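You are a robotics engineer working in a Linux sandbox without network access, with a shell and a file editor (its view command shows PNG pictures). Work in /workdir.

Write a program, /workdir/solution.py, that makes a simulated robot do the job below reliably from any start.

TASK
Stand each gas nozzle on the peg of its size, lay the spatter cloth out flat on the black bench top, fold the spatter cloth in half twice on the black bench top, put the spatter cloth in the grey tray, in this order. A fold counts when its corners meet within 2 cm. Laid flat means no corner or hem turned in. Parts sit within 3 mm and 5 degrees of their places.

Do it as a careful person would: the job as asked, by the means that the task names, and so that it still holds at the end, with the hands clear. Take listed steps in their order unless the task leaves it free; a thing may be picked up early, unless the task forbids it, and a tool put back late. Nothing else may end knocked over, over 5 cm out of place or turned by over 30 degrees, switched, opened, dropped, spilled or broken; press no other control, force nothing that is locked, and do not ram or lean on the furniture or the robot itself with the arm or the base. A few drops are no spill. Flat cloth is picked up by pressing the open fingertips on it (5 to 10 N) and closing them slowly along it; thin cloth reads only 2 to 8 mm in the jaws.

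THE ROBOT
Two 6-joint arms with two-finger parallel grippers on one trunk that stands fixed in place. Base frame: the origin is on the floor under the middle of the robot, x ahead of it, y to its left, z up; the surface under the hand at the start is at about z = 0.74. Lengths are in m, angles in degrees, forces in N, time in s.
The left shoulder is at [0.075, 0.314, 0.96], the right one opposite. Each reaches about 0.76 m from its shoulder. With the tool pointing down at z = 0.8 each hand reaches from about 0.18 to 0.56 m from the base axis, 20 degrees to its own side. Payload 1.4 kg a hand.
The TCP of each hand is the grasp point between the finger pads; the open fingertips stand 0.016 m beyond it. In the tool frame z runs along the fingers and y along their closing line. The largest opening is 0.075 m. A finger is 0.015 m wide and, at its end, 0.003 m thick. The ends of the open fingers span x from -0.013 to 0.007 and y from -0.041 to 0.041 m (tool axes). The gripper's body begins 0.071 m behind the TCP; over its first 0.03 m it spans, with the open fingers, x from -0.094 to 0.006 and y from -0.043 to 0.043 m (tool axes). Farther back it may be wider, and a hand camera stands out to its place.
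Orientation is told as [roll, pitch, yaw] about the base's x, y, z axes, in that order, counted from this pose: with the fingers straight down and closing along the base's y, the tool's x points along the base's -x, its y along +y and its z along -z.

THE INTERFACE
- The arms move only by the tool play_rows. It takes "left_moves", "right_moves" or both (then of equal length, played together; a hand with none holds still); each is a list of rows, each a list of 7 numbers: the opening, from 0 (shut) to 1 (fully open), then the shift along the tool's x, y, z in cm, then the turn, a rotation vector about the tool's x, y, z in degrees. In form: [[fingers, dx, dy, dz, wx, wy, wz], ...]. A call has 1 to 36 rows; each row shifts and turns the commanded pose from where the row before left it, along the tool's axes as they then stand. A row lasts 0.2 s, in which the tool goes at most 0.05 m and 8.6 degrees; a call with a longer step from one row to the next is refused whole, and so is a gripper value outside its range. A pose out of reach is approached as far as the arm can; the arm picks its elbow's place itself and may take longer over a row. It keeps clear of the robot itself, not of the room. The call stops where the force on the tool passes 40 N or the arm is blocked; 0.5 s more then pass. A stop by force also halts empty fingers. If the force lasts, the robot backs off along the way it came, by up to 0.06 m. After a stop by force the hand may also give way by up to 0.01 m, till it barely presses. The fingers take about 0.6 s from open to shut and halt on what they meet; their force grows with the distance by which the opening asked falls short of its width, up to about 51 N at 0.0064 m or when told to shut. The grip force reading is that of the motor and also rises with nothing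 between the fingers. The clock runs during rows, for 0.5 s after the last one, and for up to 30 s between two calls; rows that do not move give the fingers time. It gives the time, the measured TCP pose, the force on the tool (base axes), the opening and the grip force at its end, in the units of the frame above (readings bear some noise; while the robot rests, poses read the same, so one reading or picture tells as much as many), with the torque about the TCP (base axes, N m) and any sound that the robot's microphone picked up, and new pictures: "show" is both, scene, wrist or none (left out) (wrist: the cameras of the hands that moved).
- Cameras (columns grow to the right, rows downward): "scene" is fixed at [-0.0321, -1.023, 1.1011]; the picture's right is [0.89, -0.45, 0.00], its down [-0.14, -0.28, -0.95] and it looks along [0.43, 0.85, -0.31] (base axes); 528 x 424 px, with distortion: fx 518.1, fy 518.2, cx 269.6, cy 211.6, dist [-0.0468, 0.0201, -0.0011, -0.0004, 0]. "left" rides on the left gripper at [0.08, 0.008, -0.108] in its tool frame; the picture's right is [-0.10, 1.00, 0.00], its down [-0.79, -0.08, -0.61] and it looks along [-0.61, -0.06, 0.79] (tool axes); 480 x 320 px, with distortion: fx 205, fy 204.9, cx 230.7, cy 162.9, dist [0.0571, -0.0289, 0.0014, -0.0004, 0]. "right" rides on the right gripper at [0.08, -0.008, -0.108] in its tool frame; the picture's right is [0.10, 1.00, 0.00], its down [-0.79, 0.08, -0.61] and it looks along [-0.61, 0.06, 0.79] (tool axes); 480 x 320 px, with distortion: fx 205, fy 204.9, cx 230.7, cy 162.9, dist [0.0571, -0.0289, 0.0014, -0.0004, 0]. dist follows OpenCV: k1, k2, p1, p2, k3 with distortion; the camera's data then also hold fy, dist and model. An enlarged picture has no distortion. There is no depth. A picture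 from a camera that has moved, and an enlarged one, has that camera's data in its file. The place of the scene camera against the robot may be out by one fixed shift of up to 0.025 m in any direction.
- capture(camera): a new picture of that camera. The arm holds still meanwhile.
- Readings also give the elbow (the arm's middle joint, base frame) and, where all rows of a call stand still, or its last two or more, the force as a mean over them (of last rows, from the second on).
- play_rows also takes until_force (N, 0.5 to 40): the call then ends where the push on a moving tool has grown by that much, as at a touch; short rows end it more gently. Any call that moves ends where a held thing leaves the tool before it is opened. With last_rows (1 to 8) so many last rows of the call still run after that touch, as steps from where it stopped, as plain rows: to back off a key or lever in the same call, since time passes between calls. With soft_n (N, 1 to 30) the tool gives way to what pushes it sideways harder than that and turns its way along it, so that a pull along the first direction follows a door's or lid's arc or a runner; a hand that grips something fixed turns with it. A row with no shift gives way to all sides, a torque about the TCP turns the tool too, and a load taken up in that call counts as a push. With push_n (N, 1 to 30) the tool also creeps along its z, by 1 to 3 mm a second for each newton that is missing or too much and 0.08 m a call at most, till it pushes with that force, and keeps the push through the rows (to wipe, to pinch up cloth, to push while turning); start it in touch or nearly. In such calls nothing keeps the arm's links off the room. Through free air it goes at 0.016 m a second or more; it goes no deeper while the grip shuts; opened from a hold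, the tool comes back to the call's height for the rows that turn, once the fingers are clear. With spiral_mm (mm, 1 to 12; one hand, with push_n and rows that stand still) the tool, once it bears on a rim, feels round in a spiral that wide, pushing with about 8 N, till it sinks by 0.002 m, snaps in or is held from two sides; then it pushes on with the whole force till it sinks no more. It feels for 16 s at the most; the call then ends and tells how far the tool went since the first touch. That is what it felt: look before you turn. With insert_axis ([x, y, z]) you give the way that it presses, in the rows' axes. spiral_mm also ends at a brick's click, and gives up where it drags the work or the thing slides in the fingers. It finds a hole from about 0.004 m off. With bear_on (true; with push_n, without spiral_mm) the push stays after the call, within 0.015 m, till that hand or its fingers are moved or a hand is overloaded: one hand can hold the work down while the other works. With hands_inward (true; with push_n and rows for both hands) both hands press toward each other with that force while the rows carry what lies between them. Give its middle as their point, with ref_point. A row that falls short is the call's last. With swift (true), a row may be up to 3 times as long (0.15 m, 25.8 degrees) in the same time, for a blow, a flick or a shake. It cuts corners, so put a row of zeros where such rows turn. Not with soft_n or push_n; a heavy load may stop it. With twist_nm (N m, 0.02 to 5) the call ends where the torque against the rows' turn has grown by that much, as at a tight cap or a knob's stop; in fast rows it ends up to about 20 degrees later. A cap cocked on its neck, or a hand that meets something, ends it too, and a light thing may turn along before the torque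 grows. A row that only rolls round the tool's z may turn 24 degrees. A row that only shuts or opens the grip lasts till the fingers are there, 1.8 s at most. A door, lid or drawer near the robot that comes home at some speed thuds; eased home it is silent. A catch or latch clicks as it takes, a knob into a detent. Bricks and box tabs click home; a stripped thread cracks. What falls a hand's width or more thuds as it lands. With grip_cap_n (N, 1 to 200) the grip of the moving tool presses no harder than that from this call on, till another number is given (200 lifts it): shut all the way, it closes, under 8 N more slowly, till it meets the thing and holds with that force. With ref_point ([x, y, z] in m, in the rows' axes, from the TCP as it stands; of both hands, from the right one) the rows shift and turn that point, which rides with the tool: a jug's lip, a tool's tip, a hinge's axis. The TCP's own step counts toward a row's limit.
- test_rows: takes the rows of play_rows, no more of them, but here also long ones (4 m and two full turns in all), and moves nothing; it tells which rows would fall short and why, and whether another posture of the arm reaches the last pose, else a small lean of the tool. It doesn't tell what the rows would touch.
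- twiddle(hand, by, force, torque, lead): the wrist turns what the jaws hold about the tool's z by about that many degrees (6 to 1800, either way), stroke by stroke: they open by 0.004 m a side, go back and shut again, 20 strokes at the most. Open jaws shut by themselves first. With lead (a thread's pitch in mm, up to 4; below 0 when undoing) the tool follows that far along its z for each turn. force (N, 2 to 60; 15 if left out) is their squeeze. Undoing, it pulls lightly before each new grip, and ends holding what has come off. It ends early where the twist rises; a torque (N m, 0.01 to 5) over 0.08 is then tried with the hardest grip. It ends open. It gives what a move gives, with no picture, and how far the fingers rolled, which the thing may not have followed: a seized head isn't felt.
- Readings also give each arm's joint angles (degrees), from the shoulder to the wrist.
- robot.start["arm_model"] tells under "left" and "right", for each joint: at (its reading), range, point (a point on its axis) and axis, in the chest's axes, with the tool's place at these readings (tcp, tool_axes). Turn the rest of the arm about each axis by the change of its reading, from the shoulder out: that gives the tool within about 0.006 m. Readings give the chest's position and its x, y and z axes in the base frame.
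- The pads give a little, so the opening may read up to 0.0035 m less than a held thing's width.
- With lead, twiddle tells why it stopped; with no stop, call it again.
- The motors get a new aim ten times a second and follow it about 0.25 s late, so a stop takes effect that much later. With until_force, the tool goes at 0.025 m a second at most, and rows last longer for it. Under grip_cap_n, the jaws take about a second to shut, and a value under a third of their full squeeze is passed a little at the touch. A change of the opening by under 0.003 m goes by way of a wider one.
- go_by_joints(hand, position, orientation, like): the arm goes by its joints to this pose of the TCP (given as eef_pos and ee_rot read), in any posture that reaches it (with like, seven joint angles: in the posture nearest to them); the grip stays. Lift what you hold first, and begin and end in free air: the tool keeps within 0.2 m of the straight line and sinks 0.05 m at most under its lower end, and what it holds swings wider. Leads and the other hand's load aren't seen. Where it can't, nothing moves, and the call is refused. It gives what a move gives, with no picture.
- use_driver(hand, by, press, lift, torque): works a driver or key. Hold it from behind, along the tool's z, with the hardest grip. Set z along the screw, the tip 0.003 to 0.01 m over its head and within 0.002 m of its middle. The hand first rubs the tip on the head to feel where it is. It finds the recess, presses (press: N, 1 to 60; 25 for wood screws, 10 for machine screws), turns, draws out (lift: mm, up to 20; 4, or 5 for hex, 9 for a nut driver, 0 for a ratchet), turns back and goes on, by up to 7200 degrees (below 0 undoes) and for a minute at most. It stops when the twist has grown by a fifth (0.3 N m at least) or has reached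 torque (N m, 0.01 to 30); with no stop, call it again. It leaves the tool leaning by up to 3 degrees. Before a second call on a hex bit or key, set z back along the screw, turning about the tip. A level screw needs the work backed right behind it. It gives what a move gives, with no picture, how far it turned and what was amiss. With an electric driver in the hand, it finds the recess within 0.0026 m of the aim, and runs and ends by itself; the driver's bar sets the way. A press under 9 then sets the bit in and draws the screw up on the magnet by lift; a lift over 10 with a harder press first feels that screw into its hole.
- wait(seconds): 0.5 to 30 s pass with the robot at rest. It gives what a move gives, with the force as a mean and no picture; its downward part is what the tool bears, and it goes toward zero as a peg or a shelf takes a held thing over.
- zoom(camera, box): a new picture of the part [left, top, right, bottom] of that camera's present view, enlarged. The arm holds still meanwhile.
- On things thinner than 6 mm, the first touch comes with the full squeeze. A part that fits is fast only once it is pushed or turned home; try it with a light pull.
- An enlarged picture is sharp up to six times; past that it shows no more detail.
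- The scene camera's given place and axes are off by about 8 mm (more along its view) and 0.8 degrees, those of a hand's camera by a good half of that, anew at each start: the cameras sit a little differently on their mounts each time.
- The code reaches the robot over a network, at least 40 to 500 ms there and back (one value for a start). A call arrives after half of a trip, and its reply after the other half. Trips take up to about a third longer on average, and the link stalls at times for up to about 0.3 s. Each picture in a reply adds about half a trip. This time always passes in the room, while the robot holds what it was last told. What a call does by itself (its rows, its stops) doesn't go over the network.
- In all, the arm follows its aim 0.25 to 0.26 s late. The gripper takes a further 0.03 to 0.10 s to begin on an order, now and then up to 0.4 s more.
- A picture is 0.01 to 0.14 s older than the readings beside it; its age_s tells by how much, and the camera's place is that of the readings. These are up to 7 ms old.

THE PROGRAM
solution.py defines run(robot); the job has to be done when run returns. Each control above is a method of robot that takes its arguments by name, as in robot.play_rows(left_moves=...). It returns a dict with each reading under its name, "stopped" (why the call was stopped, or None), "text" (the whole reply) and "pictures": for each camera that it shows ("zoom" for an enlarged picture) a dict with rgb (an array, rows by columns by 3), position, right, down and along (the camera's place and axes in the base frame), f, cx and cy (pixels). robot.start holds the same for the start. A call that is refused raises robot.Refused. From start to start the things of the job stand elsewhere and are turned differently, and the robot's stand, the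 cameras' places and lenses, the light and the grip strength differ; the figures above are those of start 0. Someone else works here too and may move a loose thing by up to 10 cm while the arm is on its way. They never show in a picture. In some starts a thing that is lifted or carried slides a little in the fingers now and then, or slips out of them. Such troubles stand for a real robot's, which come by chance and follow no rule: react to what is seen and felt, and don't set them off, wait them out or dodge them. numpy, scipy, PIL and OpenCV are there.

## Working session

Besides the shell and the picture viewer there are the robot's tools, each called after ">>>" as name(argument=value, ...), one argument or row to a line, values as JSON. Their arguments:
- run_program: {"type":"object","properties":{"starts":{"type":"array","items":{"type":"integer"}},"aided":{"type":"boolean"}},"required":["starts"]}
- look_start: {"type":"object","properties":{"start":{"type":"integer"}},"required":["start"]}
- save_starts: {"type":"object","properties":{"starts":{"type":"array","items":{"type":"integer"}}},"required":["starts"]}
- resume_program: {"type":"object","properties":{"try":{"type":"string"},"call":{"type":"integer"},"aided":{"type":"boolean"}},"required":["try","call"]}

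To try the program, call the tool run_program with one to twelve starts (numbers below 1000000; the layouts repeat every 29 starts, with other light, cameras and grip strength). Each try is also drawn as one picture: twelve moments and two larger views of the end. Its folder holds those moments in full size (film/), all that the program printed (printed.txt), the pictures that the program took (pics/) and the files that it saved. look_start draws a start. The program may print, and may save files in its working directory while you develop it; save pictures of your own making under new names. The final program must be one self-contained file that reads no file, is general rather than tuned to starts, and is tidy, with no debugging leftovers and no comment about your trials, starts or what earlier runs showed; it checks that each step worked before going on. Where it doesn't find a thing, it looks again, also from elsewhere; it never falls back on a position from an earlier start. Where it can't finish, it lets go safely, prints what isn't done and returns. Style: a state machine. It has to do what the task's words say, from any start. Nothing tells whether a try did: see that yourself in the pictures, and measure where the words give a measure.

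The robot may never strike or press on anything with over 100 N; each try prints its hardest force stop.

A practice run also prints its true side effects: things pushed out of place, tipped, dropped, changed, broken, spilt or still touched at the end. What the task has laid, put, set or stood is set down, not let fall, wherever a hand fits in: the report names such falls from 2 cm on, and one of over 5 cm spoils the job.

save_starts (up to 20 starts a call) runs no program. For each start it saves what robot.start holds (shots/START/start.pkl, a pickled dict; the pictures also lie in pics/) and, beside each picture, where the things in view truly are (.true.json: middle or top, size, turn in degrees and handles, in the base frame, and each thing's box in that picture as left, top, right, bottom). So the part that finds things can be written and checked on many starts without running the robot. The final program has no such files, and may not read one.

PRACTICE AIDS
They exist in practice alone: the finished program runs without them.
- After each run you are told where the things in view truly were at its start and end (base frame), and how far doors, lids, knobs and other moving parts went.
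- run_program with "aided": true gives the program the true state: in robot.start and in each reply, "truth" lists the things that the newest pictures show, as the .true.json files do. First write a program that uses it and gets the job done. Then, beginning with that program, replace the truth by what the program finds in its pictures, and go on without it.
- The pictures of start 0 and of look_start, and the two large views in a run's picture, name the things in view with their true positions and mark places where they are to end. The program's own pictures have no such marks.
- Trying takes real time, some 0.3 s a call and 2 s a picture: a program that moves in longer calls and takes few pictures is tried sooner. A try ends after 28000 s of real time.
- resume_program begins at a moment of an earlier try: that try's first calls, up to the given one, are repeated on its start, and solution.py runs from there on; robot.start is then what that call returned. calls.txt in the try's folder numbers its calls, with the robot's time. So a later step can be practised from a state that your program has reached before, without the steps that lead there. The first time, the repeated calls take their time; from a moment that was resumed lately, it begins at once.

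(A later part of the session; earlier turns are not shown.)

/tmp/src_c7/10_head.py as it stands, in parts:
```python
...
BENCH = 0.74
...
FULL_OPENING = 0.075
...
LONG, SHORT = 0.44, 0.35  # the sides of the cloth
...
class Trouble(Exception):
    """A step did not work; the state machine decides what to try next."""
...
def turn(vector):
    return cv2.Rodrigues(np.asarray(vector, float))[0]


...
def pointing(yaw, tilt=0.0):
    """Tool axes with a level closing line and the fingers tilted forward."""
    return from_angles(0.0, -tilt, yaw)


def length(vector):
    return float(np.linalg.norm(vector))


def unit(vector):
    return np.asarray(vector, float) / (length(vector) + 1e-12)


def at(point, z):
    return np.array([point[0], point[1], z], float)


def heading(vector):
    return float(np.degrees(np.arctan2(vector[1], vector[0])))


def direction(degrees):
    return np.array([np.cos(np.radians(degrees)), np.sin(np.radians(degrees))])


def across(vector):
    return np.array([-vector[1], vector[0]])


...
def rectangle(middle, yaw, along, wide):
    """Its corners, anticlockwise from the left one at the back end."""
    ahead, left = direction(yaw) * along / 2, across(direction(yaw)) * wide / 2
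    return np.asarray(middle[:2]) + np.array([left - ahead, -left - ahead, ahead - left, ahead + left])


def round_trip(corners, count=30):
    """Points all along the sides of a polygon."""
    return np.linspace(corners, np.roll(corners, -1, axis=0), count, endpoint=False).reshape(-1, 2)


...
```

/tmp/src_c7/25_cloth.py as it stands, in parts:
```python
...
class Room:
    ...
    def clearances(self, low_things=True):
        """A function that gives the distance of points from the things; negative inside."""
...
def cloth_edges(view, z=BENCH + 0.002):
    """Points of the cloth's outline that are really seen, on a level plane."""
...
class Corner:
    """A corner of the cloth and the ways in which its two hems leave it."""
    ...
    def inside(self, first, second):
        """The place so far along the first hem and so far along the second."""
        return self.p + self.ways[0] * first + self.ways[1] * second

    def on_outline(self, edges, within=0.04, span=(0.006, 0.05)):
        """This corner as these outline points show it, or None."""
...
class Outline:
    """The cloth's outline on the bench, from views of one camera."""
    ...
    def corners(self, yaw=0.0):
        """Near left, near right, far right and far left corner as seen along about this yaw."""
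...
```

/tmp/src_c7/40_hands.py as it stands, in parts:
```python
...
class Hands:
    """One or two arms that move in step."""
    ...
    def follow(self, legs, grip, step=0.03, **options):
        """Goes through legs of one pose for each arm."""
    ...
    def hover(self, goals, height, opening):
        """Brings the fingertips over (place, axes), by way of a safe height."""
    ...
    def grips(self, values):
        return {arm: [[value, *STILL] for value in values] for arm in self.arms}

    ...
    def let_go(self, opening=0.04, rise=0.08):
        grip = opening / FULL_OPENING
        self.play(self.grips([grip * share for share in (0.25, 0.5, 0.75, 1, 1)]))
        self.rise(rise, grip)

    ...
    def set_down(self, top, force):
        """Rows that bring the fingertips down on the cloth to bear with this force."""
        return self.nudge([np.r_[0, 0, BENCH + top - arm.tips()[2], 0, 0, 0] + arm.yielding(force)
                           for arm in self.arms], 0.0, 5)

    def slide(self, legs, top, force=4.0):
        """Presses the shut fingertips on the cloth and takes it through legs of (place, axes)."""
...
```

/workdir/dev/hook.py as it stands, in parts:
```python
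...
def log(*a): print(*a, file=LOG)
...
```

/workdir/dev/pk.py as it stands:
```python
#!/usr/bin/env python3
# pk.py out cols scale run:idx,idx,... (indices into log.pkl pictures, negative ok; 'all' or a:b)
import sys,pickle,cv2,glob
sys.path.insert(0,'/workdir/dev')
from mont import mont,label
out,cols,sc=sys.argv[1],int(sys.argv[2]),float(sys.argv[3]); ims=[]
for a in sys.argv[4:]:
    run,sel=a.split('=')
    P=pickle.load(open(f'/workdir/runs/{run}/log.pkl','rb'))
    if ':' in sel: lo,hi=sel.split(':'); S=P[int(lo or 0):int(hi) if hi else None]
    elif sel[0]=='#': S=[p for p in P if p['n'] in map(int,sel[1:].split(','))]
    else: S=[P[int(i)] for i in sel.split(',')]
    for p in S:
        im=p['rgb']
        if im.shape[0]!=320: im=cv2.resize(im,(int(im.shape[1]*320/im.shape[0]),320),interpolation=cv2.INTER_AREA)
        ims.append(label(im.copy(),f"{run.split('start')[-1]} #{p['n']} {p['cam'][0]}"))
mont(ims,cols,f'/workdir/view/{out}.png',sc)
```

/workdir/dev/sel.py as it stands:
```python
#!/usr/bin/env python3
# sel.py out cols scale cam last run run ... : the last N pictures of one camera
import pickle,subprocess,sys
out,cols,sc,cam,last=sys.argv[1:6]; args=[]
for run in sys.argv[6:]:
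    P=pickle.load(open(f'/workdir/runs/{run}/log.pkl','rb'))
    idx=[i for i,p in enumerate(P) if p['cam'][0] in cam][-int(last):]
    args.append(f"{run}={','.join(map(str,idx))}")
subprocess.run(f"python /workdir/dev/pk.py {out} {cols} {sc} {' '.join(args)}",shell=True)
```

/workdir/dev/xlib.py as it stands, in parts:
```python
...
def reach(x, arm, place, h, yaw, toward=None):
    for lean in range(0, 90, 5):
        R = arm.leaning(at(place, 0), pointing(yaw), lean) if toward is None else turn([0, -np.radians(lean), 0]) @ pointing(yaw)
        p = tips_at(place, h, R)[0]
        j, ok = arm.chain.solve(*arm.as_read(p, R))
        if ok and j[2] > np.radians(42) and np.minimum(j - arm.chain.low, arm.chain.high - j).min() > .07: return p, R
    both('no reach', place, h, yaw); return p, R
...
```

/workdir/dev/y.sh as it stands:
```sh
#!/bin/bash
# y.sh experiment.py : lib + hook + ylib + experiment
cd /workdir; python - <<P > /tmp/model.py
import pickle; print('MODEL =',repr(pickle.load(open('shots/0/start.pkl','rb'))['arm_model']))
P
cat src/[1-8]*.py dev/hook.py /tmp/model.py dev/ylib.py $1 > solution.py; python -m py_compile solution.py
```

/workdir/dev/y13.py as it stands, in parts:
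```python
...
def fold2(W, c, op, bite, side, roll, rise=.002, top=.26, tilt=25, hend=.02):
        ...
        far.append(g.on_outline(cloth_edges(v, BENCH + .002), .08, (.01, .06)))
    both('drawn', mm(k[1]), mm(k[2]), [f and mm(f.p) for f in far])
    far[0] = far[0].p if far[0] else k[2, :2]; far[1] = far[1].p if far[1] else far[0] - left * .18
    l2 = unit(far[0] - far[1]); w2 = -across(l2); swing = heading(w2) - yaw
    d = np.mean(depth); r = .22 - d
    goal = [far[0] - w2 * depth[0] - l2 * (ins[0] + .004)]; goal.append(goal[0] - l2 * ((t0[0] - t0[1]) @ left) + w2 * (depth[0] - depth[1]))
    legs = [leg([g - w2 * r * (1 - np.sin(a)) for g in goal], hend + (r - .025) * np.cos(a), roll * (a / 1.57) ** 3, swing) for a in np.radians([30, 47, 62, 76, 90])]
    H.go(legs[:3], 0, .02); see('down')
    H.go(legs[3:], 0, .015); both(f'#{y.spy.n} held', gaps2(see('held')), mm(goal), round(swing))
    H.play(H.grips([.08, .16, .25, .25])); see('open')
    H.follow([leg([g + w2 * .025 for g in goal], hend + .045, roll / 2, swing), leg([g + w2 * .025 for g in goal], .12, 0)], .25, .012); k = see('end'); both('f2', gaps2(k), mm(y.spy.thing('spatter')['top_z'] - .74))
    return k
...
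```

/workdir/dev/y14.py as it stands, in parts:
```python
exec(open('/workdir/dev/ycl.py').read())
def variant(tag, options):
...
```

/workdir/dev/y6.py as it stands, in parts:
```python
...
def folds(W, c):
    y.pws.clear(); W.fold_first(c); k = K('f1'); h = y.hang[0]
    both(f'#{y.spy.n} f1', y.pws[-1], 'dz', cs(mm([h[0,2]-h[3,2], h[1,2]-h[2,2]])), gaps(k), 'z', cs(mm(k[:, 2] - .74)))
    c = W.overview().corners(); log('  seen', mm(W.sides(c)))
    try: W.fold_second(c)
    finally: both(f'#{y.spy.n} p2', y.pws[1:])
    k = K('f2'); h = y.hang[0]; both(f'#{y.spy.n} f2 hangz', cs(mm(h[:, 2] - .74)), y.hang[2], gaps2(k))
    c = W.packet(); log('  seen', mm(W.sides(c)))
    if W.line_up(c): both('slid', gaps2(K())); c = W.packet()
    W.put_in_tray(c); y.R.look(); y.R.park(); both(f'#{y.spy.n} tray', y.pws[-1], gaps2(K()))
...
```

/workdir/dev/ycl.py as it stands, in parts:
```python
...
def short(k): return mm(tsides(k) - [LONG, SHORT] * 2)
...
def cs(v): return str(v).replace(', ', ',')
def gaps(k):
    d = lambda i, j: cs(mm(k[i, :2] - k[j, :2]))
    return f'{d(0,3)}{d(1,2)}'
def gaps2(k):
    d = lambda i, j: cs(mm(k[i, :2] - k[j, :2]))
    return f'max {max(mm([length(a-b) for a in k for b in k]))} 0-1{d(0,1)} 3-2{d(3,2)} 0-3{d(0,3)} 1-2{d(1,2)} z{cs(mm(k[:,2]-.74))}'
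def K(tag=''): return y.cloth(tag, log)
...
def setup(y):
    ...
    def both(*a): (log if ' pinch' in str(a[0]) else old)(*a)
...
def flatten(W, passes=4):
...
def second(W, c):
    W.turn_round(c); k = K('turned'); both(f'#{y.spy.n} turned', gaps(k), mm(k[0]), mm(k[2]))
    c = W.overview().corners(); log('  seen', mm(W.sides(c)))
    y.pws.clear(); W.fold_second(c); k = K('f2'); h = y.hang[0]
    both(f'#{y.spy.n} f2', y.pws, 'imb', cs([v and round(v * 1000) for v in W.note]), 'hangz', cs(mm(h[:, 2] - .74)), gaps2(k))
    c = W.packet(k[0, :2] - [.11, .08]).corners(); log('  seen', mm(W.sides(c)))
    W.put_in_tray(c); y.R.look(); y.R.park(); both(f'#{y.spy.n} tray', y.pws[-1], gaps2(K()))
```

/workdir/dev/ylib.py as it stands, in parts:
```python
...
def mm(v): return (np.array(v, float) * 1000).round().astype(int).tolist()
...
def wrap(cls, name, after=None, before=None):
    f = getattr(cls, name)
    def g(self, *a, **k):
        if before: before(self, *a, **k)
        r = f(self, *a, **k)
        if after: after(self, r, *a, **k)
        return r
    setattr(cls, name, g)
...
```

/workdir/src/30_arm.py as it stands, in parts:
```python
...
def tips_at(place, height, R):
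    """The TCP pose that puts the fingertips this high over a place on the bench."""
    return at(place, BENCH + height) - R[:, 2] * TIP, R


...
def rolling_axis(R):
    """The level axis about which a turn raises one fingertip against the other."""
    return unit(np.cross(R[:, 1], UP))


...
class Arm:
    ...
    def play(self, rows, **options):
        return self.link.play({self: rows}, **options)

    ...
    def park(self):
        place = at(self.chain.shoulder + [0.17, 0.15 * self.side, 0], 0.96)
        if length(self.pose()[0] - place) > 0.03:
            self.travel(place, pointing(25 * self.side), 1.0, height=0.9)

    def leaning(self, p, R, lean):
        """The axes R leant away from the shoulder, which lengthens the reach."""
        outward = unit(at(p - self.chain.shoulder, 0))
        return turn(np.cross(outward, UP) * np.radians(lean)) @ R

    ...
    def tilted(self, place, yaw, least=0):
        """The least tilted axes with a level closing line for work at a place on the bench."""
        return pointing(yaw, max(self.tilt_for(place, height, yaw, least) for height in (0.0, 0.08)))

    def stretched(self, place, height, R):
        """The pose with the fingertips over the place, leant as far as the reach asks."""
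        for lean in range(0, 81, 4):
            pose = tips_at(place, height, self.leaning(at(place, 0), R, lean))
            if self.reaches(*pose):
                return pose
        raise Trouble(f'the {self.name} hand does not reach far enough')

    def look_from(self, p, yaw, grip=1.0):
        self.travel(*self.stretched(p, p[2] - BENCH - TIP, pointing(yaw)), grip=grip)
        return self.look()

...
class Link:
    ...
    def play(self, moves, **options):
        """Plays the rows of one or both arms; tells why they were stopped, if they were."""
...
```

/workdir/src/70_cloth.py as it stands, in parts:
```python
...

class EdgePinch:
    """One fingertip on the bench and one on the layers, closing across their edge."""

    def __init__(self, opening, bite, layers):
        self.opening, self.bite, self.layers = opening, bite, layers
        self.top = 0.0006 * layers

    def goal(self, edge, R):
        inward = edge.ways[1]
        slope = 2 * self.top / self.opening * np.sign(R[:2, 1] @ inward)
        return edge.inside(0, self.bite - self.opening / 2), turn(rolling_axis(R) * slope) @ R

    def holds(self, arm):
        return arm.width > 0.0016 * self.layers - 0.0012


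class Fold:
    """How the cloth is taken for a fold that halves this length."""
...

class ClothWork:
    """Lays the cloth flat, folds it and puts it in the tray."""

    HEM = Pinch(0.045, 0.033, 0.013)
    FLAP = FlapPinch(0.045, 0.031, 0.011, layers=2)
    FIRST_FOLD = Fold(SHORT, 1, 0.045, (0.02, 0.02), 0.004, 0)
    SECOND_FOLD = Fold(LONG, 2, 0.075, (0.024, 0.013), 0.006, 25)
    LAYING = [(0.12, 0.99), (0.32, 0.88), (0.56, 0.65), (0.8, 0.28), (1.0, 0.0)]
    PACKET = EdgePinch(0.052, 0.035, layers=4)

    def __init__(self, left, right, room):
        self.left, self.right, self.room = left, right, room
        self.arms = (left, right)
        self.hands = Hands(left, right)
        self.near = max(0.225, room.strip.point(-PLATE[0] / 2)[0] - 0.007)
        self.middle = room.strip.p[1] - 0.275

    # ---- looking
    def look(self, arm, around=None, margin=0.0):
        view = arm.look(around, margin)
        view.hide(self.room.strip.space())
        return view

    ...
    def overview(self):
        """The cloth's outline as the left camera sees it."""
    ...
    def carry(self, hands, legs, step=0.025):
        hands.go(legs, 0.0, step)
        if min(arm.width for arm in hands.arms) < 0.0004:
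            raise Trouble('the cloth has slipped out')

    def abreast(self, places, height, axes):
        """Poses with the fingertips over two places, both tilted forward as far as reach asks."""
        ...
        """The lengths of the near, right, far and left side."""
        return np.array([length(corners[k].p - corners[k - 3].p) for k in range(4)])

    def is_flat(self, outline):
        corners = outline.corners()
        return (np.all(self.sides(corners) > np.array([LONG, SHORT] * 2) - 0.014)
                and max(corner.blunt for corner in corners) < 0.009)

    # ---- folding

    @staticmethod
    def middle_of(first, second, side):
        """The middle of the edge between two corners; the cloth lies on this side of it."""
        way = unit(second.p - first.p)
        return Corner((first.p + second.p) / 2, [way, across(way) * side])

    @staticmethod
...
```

```bash
cd /workdir; cp -r src /tmp/src_c9; python - <<'E'
import re
s = open('src/70_cloth.py').read()
head = s[:s.index('class EdgePinch:')]
mid = s[s.index('class ClothWork:'):s.index('    # ---- folding')]
edge = '''class EdgePinch:
    """One fingertip stands on the layers; the other pushes their edge toward it from the bench."""

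    def __init__(self, opening, bite, rise, least):
        self.opening, self.bite, self.rise, self.least = opening, bite, rise, least
        self.top = max(0.002, rise / 2)

    def goal(self, edge, R):
        inward = edge.ways[1]
        slope = self.rise / self.opening * np.sign(R[:2, 1] @ inward)
        return edge.inside(0, self.bite - self.opening / 2), turn(rolling_axis(R) * slope) @ R

    def holds(self, arm):
        return arm.width > self.least


'''
mid = mid.replace('''    FIRST_FOLD = Fold(SHORT, 1, 0.045, (0.02, 0.02), 0.004, 0)
    SECOND_FOLD = Fold(LONG, 2, 0.075, (0.024, 0.013), 0.006, 25)
    LAYING = [(0.12, 0.99), (0.32, 0.88), (0.56, 0.65), (0.8, 0.28), (1.0, 0.0)]
    PACKET = EdgePinch(0.052, 0.035, layers=4)
''', '''    END = EdgePinch(0.055, 0.044, 0.002, 0.0009)
    CREASE = EdgePinch(0.052, 0.035, 0.005, 0.005)
''')
tail = '''    # ---- the first fold

    RIDGE = 0.045  # the jaws' opening for a pinch in the middle of a side
    LEAD = 0.005
    LAYING = [(0.12, 0.99), (0.32, 0.88), (0.56, 0.65), (0.8, 0.28), (1.0, 0.0)]

    @staticmethod
    def middle_of(first, second, side):
        """The middle of the edge between two corners; the cloth lies on this side of it."""
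        way = unit(second.p - first.p)
        return Corner((first.p + second.p) / 2, [way, across(way) * side])

    @staticmethod
    def onto_edge(edge, edges):
        along, inward = ((edges - edge.p) @ np.array(edge.ways).T).T
        inward = inward[(np.abs(along) < 0.015) & (np.abs(inward) < 0.05)]
        if len(inward) == 0:
            raise Trouble('an edge of the cloth is not where it was')
        return Corner(edge.inside(0, np.median(inward)), edge.ways)

    def measure_sides(self, corners):
        """The two corners and the middle of each hand's side, as that hand sees them."""
        sides = {self.left: (corners[0], corners[3]), self.right: (corners[1], corners[2])}
        middles = [self.middle_of(*ends, -arm.side) for arm, ends in sides.items()]
        self.hands.hover([(edge.inside(0, 0.02), arm.tilted(edge.p, heading(edge.ways[1])))
                          for arm, edge in zip(self.arms, middles)], 0.078, self.RIDGE)
        for k, (arm, ends) in enumerate(sides.items()):
            edges = cloth_edges(self.look(arm), BENCH + 0.0015)
            sides[arm] = [end.on_outline(edges, 0.05, (0.012, 0.07)) or end for end in ends]
            middles[k] = self.onto_edge(self.middle_of(*sides[arm], -arm.side), edges)
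        return sides, middles

    def imbalance(self, arm, ends):
        """How much longer the near half of the held side is than the far half, or None."""
        edges, tips = cloth_edges(self.look(arm), BENCH + 0.0015), arm.tips()[:2]
        guesses = [Corner(end.p + unit(tips - end.p) * self.RIDGE * 0.7, end.ways) for end in ends]
        near, far = (guess.on_outline(edges, 0.05, (0.008, 0.05)) for guess in guesses)
        if near is None or far is None:
            return None
        return length(near.p - tips) - length(far.p - tips)

    def take_middles(self, corners):
        """Pinches up a ridge at the middle of each short side; gives the places."""
        sides, middles = self.measure_sides(corners)
        places = [edge.inside(self.LEAD, 0.02) for edge in middles]
        goals = [(place, arm.tilted(place, heading(edge.ways[1])))
                 for arm, place, edge in zip(self.arms, places, middles)]
        self.hands.hover(goals, 0.06, self.RIDGE)
        self.hands.pinch(goals, self.RIDGE, 8.0, 0.0015)
        self.carry(self.hands, [[tips_at(place, 0.04, R) for place, R in goals]], 0.015)
        self.note = [self.imbalance(arm, sides[arm]) for arm in self.arms]
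        return places

    def fold_first(self, corners):
        """Lifts the cloth by the middles of its short sides and lays it down toward the robot.

        The hands come down along an arc, so that both halves trail behind the crease.
        """
        places = self.take_middles(corners)
        end = np.array([max(0.28, self.near), self.middle])
        span = length(self.left.tips()[:2] - self.right.tips()[:2]) + 0.004
        hang = (SHORT - self.RIDGE) / 2 + 0.002
        axes = [pointing(heading(places[1] - places[0]) + half) for half in (0, 180)]
        self.carry(self.hands, [self.abreast(places, height, axes) for height in (0.07, hang + 0.03)], 0.02)

        def leg(share, height):
            tilt = turn([0, -np.radians(25 * share), 0])
            return self.abreast([end + [(hang + 0.09) * (1 - share), arm.side * span / 2]
                                 for arm in self.arms], height,
                                [tilt @ pointing(-90 * arm.side) for arm in self.arms])

        self.carry(self.hands, [leg(0.0, hang + 0.03)], 0.02)
        self.carry(self.hands, [leg(share, 0.012 + (hang - 0.012) * rise)
                                for share, rise in self.LAYING], 0.015)
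        self.hands.let_go(0.025)

    # ---- turning on the bench

    def slide_round(self, start, ends, size, fingers, top):
        """Slides the folded cloth from a (middle, yaw) to the best of the (cost, middle, yaw)."""
        clearance = self.room.clearances()

        def room(middle, yaw):
            sides = round_trip(rectangle(middle, yaw, *size))
            return min(clearance(sides).min(), sides[:, 0].min() - self.near + 0.035, 0.02)

        _, *end = max(ends, key=lambda option: room(*option[1:]) - option[0])
        offsets = np.mgrid[-4:5, -4:9].reshape(2, -1).T * 0.01
        legs = []
        for share in np.linspace(0, 1, 7):
            middle, yaw = (first + (last - first) * share for first, last in zip(start, end))
            if 0 < share < 1:
                middle = middle + max(offsets, key=lambda o: room(middle + o, yaw) - 0.3 * length(o))
            goals = [fingers(arm, middle, yaw, share) for arm in self.arms]
            legs.append([(place, arm.stretched(place, 0.0, R)[1])
                         for arm, (place, R) in zip(self.arms, goals)])
        self.hands.slide(legs, top)
        return end

    def turn_lengthways(self, corners):
        """Turns the once folded cloth till its long side points ahead."""
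        def fingers(arm, middle, yaw, share):
            place = middle - direction(yaw) * 0.125 * arm.side
            return place, arm.leaning(at(place, 0), pointing(yaw + 45 - 45 * arm.side), 20 * share)

        start = (np.mean([corner.p for corner in corners], axis=0),
                 heading(corners[1].p + corners[2].p - corners[0].p - corners[3].p))
        ends = [(3e-4 * abs(yaw) + 0.03 * abs(y), np.array([self.near, y]) + direction(yaw) * LONG / 2, yaw)
                for y in self.middle + np.arange(-0.2, 0.15, 0.01) for yaw in range(-20, 6, 5)]
        return self.slide_round(start, ends, (LONG, SHORT / 2), fingers, 0.003)

    def turn_to_tray(self, corners):
        """Turns the twice folded cloth till its last crease faces the tray."""
        def fingers(arm, middle, yaw, _):
            apart = turn(at(across(direction(yaw)), 0) * np.radians(8) * arm.side)
            return middle + direction(yaw) * 0.07 * arm.side, apart @ pointing(yaw - 90)

        tray = self.room.tray
        start = (np.mean([corner.p for corner in corners], axis=0),
                 heading(corners[2].p + corners[3].p - corners[0].p - corners[1].p))
        ends = [(4e-4 * abs(off) + 0.1 * (far - 0.28) + 0.1 * abs(aside),
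                 tray.p + direction(tray.yaw + 90 + off) * far + [aside, 0], tray.yaw + 90 + off)
                for off in range(-20, 21, 5) for far in (0.28, 0.3, 0.32) for aside in (-0.03, 0, 0.03)]
        return self.slide_round(start, ends, (LONG / 2, SHORT / 2), fingers, 0.007)

    # ---- the second fold

    INSET = 0.02  # of the fingers from the long sides
    OVER = np.array([0.0, 0.0])
    COMB = (0.008, 0.014, 0.1)

    def facing(self, places, height, way, roll=0.0):
        """Poses of both hands that face each other and close along the way."""
        back = turn(at(across(way), 0) * np.radians(roll))
        return [tips_at(place, height, back @ pointing(heading(way) - 90 * arm.side, 25))
                for arm, place in zip(self.arms, places)]

    def take_end(self, corners, way):
        """Pinches both layers at the near end; gives the corners as they lay."""
        ends, pinch = corners[:2], self.END
        axes = [R for _, R in self.facing([end.p for end in ends], 0.0, way)]

        def goals():
            return [pinch.goal(Corner(end.p - across(way) * arm.side * self.INSET, [across(way), way]), R)
                    for arm, end, R in zip(self.arms, ends, axes)]

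        self.hands.hover(goals(), 0.06, pinch.opening)
        for k, arm in enumerate(self.arms):
            edges = cloth_edges(self.look(arm, [at(ends[k].p, BENCH)], 0.07))
            ends[k] = ends[k].on_outline(edges)
            if ends[k] is None:
                raise Trouble('the near end of the cloth is not where it was')
        self.hands.pinch(goals(), pinch.opening, 9.0, pinch.top, [way] * 2)
        return ends

    def find_far_end(self, guesses, within):
        """The far corners, each as its own hand sees it, else as the other hand does."""
        edges = [cloth_edges(self.look(arm)) for arm in self.arms]
        return [guess.on_outline(edges[k], within, (0.01, 0.06))
                or guess.on_outline(edges[1 - k], within, (0.01, 0.06))
                for k, guess in enumerate(guesses)]

    def fold_second(self, corners):
        """Carries the near end over onto the far end, which the lift first draws into reach."""
        way = unit(corners[0].ways[1] + corners[1].ways[1])
        ends = self.take_end(corners, way)
        tips = np.array([arm.tips()[:2] for arm in self.arms])
        holds = (tips - ends[0].p) @ np.array([way, across(way)]).T * [-1, 1] + self.OVER
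        holds[1, 0] = (ends[1].p - tips[1]) @ way + self.OVER[0]
        self.carry(self.hands, [self.facing(tips, 0.05, way)], 0.015)
        self.carry(self.hands, [self.facing(tips + way * ahead, height, way)
                                for ahead, height in ((0.0, 0.26), (0.02, 0.18), (0.07, 0.15))], 0.02)
        far = [Corner(place + way * 0.21 + across(way) * arm.side * self.INSET,
                      [-across(way) * arm.side, -way]) for arm, place in zip(self.arms, tips)]
        radius = LONG / 2 + holds[:, 0].mean()
        for within, angles in ((0.08, (30, 47, 62)), (0.03, (76, 90))):
            far = self.find_far_end(far, within)
            if None in far:
                raise Trouble('the far end of the cloth is not to be seen')
            way = -across(unit(far[0].p - far[1].p))
            goals = far[0].p + holds @ np.array([way, across(way)])
            self.carry(self.hands, [
                self.facing(goals - way * radius * (1 - np.sin(angle)),
                            0.02 + (radius - 0.025) * np.cos(angle), way, 2.6 * angle ** 3)
                for angle in np.radians(angles)], 0.017)
        self.comb_out(goals, way)
        return far[0].p - way * LONG / 4 - across(way) * SHORT / 4, heading(way)

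    def comb_out(self, places, way):
        """Lets the end go. The right hand holds the cloth down while the left jaws draw it flat."""
        left, right = Hands(self.left), Hands(self.right)
        gap, height, far = self.COMB
        right.play(right.grips([0.12, 0.2, 0.2]))
        right.follow([self.facing(places + way * 0.025, up, way, roll)[1:]
                      for up, roll in ((0.065, 5), (0.09, 0))], 0.2, 0.012)
        pin, R = places[0] - way * 0.115 - across(way) * 0.01, pointing(heading(way) + 90, 35)
        right.go([[tips_at(pin - across(way) * aside, up, R)]
                  for aside, up in ((0.1, 0.09), (0.0, 0.06), (0.0, 0.02))], 0.0, 0.025)
        right.play(right.set_down(0.005, 10), right.grips([0.0] * 2))
        grip = gap / FULL_OPENING
        left.follow([self.facing(places, height, way)[:1]], 0.0, 0.01)
        left.play(left.grips([grip] * 3))
        for share in (0.3, 0.6, 1.0):
            left.follow([self.facing(places + way * far * share, height, way)[:1]], grip, 0.006)
        left.rise(0.09, grip)
        right.rise(0.09, 0.0)

    # ---- into the tray

    def packet(self, place):
        """The folded cloth's outline as the right camera sees it."""
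        self.left.park()
        self.right.look_from(at(place - [0.05, 0.03], 0.95), 0, 0.0)
        outline = Outline([self.look(self.right)], BENCH + 0.005)
        if not outline.found:
            raise Trouble('the cloth is not to be seen')
        return outline

    def put_in_tray(self, corners):
        """Draws the folded cloth by the middle of its last crease low over the tray's rim."""
        arm, tray, pinch = self.right, self.room.tray, self.CREASE
        hands, edge = Hands(arm), self.middle_of(corners[0], corners[1], 1)
        for attempt in range(3):
            R = arm.tilted(edge.p, heading(edge.ways[0]))
            hands.hover([pinch.goal(edge, R)], 0.075, pinch.opening)
            view = self.look(arm, [at(edge.p, BENCH)], 0.07)
            edge = self.onto_edge(edge, cloth_edges(view, BENCH + 0.008))
            hands.pinch([pinch.goal(edge, R)], pinch.opening, 8.0 + attempt, pinch.top, [edge.ways[1]])
            if pinch.holds(arm):
                break
            hands.let_go(pinch.opening, 0.04)
        else:
            raise Trouble('the fingers get no hold on the folded cloth')
        start, end = arm.tips()[:2], tray.p + tray.way * 0.075
        yaws = heading(edge.ways[0]), tray.yaw
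        legs = [[arm.stretched(start + (end - start) * share, height,
                               pointing(np.interp(share, (0, 1), yaws)))]
                for share, height in ((0.0, 0.03), (0.05, 0.07), (0.2, 0.08), (0.8, 0.08), (1.0, 0.05),
                                      (1.0, 0.022))]
        self.carry(hands, legs[:5], 0.02)
        self.carry(hands, legs[5:], 0.015)
        hands.let_go(0.03, 0.14)
'''
open('src/70_cloth.py', 'w').write(head + edge + mid + tail)
E
cat > dev/y15.py <<'E'
exec(open('/workdir/dev/ycl.py').read())
def second(W, c):
    end = W.turn_lengthways(c); k = K('turned'); both(f'#{y.spy.n} turned', gaps(k), round(end[1]))
    c = W.overview().corners(end[1]); log('  seen', mm([q.p for q in c]))
    def found(w, r, *a): k = K('far'); log('  far', [f and mm(f.p) for f in r], mm(k[1]), mm(k[2]))
    wrap(ClothWork, 'find_far_end', found)
    def comb(w, *a): k = K('held'); [q.look([q.tips()], .06) for q in W.arms]; both(f'#{y.spy.n} held', y.pws[-1], gaps2(k))
    wrap(ClothWork, 'comb_out', before=comb)
    mid, yaw = W.fold_second(c); k = K('f2'); both(f'#{y.spy.n} f2', W.COMB, gaps2(k))
    c = W.packet(mid).corners(yaw); log('  seen', mm(W.sides(c)))
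    mid, yaw = W.turn_to_tray(c); k = K('t2'); both(f'#{y.spy.n} t2', gaps2(k))
    c = W.packet(mid).corners(yaw); log('  seen', mm(W.sides(c)))
    W.put_in_tray(c); y.R.look(); y.R.park(); both(f'#{y.spy.n} tray', y.pws[-1], gaps2(K()))
def go(y):
    W = setup(y)
    W.COMB = [(.008, .014, .1), (.012, .010, .1), (.008, .02, .1)][y.k % 3]
    c = flatten(W, 3); k = K()
    both('seen', cs(mm(W.sides(c) - [LONG, SHORT] * 2)), cs(mm([q.blunt for q in c])))
    if min(short(k)) < -25: return
    W.fold_first(c); k = K('f1'); both(f'#{y.spy.n} f1', gaps(k), 'imb', cs([v and round(v * 1000) for v in W.note]))
    c = W.overview().corners(); log('  seen', mm(W.sides(c)))
    second(W, c)
E
cat > dev/y16.py <<'E'
exec(open('/workdir/dev/y15.py').read())
def go(y):
    W = setup(y); c = W.overview().corners(); second(W, c)
E
dev/y.sh dev/y16.py
```

```text
(no output)
```

>>> resume_program(
  try="044_start24",
  call=90,
  aided=true,
)

```text
start 24: the program ran to its end; ended at 298 s after 81 calls; force stops 0; side effects: spatter cloth is still touched; picture: runs/067_start24/film.png
truly, at the start (base frame, m): ten millimetre gas nozzle middle [0.445, 0.476, 0.756], turned -54.0 degrees; thirteen millimetre gas nozzle middle [0.465, 0.385, 0.758], turned 42.0 degrees; sixteen millimetre gas nozzle middle [0.304, 0.328, 0.759], turned -142.0 degrees; nineteen millimetre gas nozzle middle [0.616, 0.382, 0.761], turned 107.0 degrees; twenty-two millimetre gas nozzle middle [0.546, 0.419, 0.762], turned 110.0 degrees; twenty-five millimetre gas nozzle middle [0.381, 0.366, 0.763], turned -153.0 degrees; spatter cloth middle [0.501, -0.042, 0.745], its own corners [[0.464, -0.07, 0.744], [0.352, -0.252, 0.741], [0.384, -0.123, 0.742], [0.686, 0.163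, 0.765]], 52% lying open; black bench top top [0.6, -0.03, 0.74], turned -90.0 degrees; grey tray top [0.484, -0.429, 0.744], turned -70.0 degrees; grey tray middle [0.484, -0.429, 0.757], turned -70.0 degrees; wide bush middle [0.445, 0.79, 0.757], turned -90.0 degrees
truly, at the end (base frame, m): ten millimetre gas nozzle middle [0.445, 0.476, 0.756], turned -54.0 degrees; thirteen millimetre gas nozzle middle [0.465, 0.385, 0.758], turned 42.0 degrees; sixteen millimetre gas nozzle middle [0.304, 0.328, 0.759], turned -142.0 degrees; nineteen millimetre gas nozzle middle [0.616, 0.382, 0.761], turned 107.0 degrees; twenty-two millimetre gas nozzle middle [0.546, 0.419, 0.762], turned 110.0 degrees; twenty-five millimetre gas nozzle middle [0.381, 0.366, 0.763], turned -153.0 degrees; spatter cloth middle [0.443, -0.013, 0.793], its own corners [[0.454, -0.072, 0.833], [0.568, 0.086, 0.741], [0.577, 0.094, 0.743], [0.405, -0.023, 0.804]], 25% lying open; black bench top top [0.6, -0.03, 0.74], turned -90.0 degrees; grey tray top [0.484, -0.429, 0.744], turned -70.0 degrees; wide bush middle [0.445, 0.79, 0.757], turned -90.0 degrees
#22 turned [-13,-12][-10,-7] 0
#64 held [2.6,3.1] max 74 0-1[-32,-19] 3-2[-33,-30] 0-3[-7,3] 1-2[-8,-8] z[25,1,3,62]
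#76 f2 (0.008, 0.014, 0.1) max 136 0-1[-120,49] 3-2[-84,29] 0-3[-45,13] 1-2[-9,-7] z[9,1,3,1]
#81 TROUBLE the right hand does not reach far enough
real 256
```

```bash
cd /workdir; grep -v "^#" runs/067_start24/log.txt | cut -c1-200 | head -50; python dev/sel.py a 5 .62 lrs 30 067_start24
```

```text
   corners [[274, 53, 741], [716, 51, 741], [726, 58, 743], [287, 65, 741]]
  seen [[267, 60], [284, -101], [736, -132], [727, 55]]
   tips off [[29, -10, 6], [21, 4, 2]]
   corners [[386, 40, 893], [531, 87, 741], [539, 96, 743], [386, 36, 930]]
  hang [[383, 28, 896], [384, -82, 899]] [25, 25]
   corners [[386, 40, 893], [531, 87, 741], [539, 96, 743], [386, 36, 930]]
  far [[537, 86], [572, -92]] [531, 87, 741] [539, 96, 743]
   corners [[481, 61, 830], [531, 87, 741], [539, 96, 743], [484, 56, 867]]
  far [[536, 92], [559, -73]] [531, 87, 741] [539, 96, 743]
   corners [[499, 68, 765], [531, 87, 741], [539, 95, 743], [506, 65, 802]]
   corners [[448, 136, 749], [568, 87, 741], [577, 94, 743], [493, 123, 741]]
  seen [153, 192, 175, 202]
Traceback (most recent call last):
  File "solution.py", line 2012, in run
    try: go(y)
         ~~^^^
  File "solution.py", line 2057, in go
    W = setup(y); c = W.overview().corners(); second(W, c)
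                                              ~~~~~~^^^^^^
  File "<string>", line 11, in second
  File "solution.py", line 1804, in turn_to_tray
    return self.slide_round(start, ends, (LONG / 2, SHORT / 2), fingers, 0.007)
           ~~~~~~~~~~~~~~~~^^^^^^^^^^^^^^^^^^^^^^^^^^^^^^^^^^^^^^^^^^^^^^^^^^^^
  File "solution.py", line 1775, in slide_round
    legs.append([(place, arm.stretched(place, 0.0, R)[1])
                         ~~~~~~~~~~~~~^^^^^^^^^^^^^^^
  File "solution.py", line 945, in stretched
    raise Trouble(f'the {self.name} hand does not reach far enough')
<run_path>.Trouble: the right hand does not reach far enough

real 256
```

View /workdir/view/a.png

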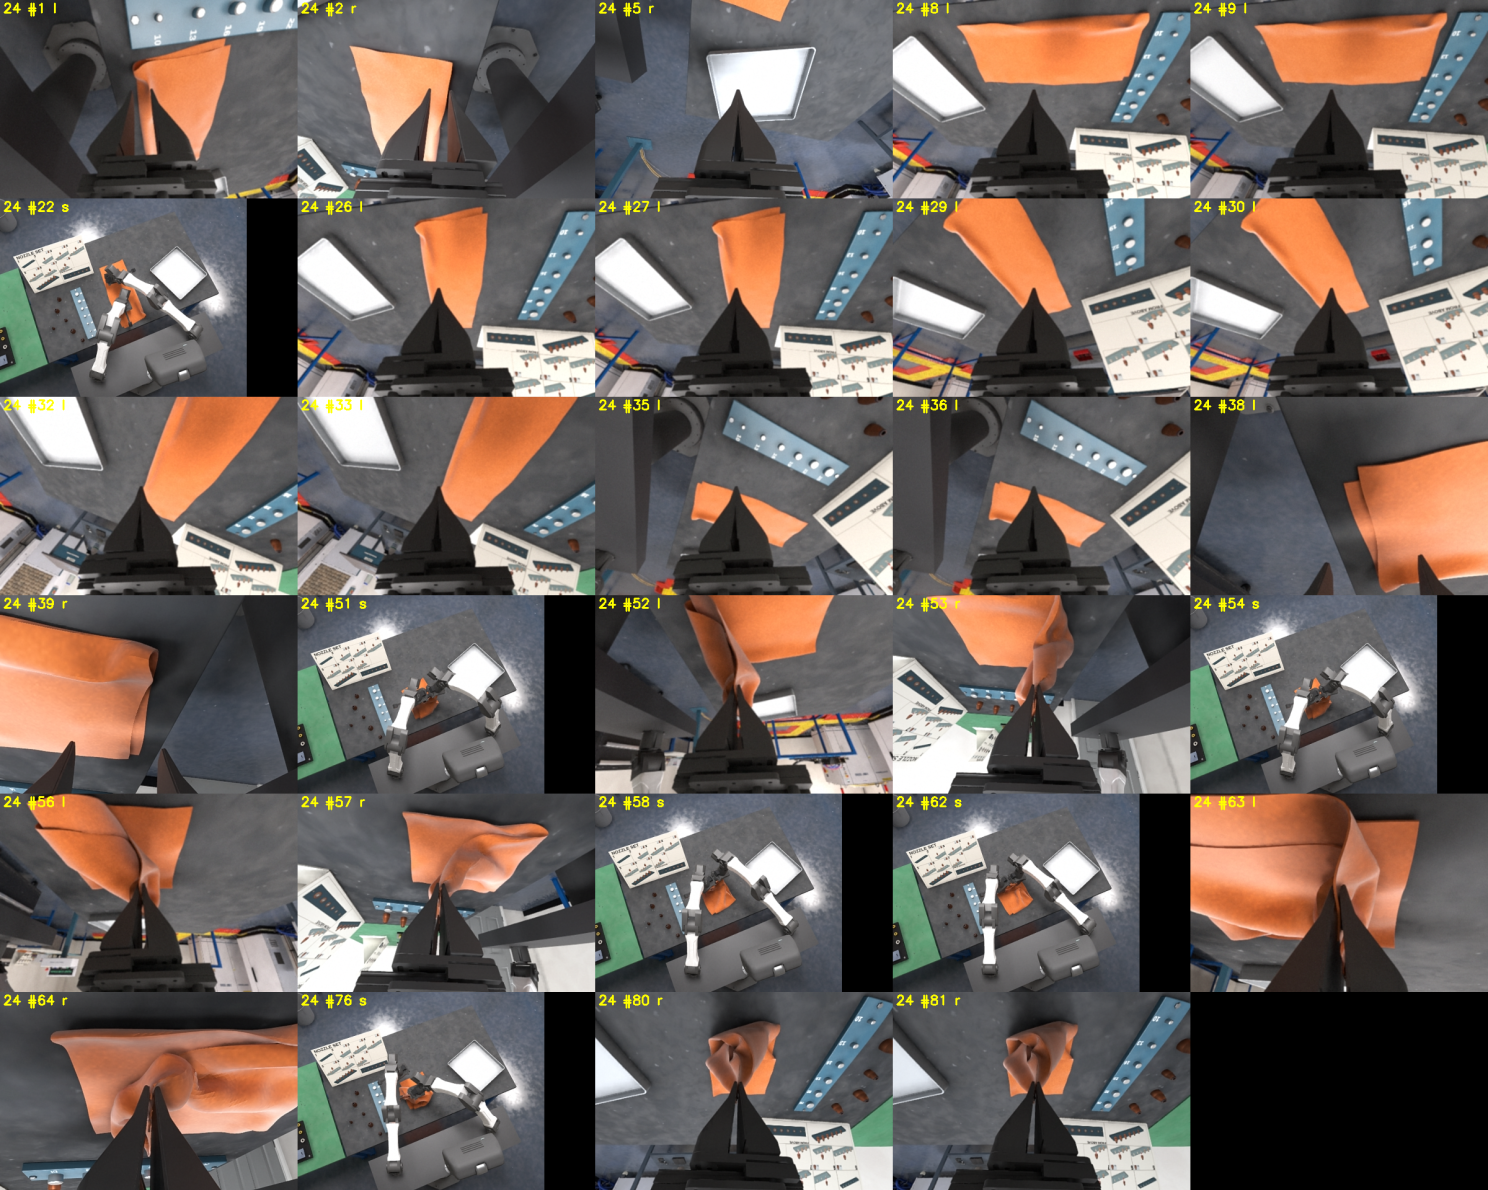

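```bash
cd /workdir; python - <<'E'
s = open('src/70_cloth.py').read()
s = s.replace('''    INSET = 0.02  # of the fingers from the long sides
''', '''    INSET = (0.02, 0.02)  # of the fingers from the hems and from the crease
''')
s = s.replace('''            return [pinch.goal(Corner(end.p - across(way) * arm.side * self.INSET, [across(way), way]), R)
                    for arm, end, R in zip(self.arms, ends, axes)]''', '''            return [pinch.goal(Corner(end.p - across(way) * arm.side * inset, [across(way), way]), R)
                    for arm, end, inset, R in zip(self.arms, ends, self.INSET, axes)]''')
s = s.replace('across(way) * arm.side * self.INSET,', 'across(way) * arm.side * 0.025,')
s = s.replace('''        right.play(right.grips([0.12, 0.2, 0.2]))
        right.follow([self.facing(places + way * 0.025, up, way, roll)[1:]
                      for up, roll in ((0.065, 5), (0.09, 0))], 0.2, 0.012)
''', '''        right.play(right.grips([0.1, 0.2, 0.3, 0.3]))
        right.follow([self.facing(places + way * ahead, up, way, roll)[1:]
                      for ahead, up, roll in ((0.025, 0.03, 8), (0.05, 0.06, 4), (0.05, 0.12, 0))],
                     0.3, 0.012)
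''')
s = s.replace("((0.1, 0.09), (0.0, 0.06), (0.0, 0.02))", "((0.1, 0.11), (0.0, 0.07), (0.0, 0.02))")
open('src/70_cloth.py', 'w').write(s)
s = open('dev/y15.py').read()
s = s.replace("    mid, yaw = W.fold_second(c);", """    def downing(h, *a):
        if len(h.arms) == 1: k = K('pin'); y.L.look(); log('  pin', gaps2(k), y.R.width)
    wrap(Hands, 'set_down', before=downing)
    def ended(w, r, c, way): y.ins = cs([mm([(a.tips()[:2] - e.p) @ way, (e.p - a.tips()[:2]) @ across(way) * a.side]) for a, e in zip(w.arms, r)])
    wrap(ClothWork, 'take_end', ended)
    mid, yaw = W.fold_second(c);""")
s = s.replace("held', y.pws[-1], gaps2(k))", "held', y.pws[-1], y.ins); log(gaps2(k))").replace("W.COMB, gaps2(k))", "gaps2(k))")
s = s.replace("    c = flatten(W, 3)", "    W.INSET = [(.02, .02), (.02, .035)][[1,2,3,5,6,9,10,14,16,17,20,21].index(y.k) % 2]; both(W.COMB, W.INSET)\n    c = flatten(W, 3)")
s = s.replace("[y.k % 3]", "[[1,2,3,5,6,9,10,14,16,17,20,21].index(y.k) % 3]")
open('dev/y15.py', 'w').write(s)
E
dev/y.sh dev/y15.py
```

```text
(no output)
```

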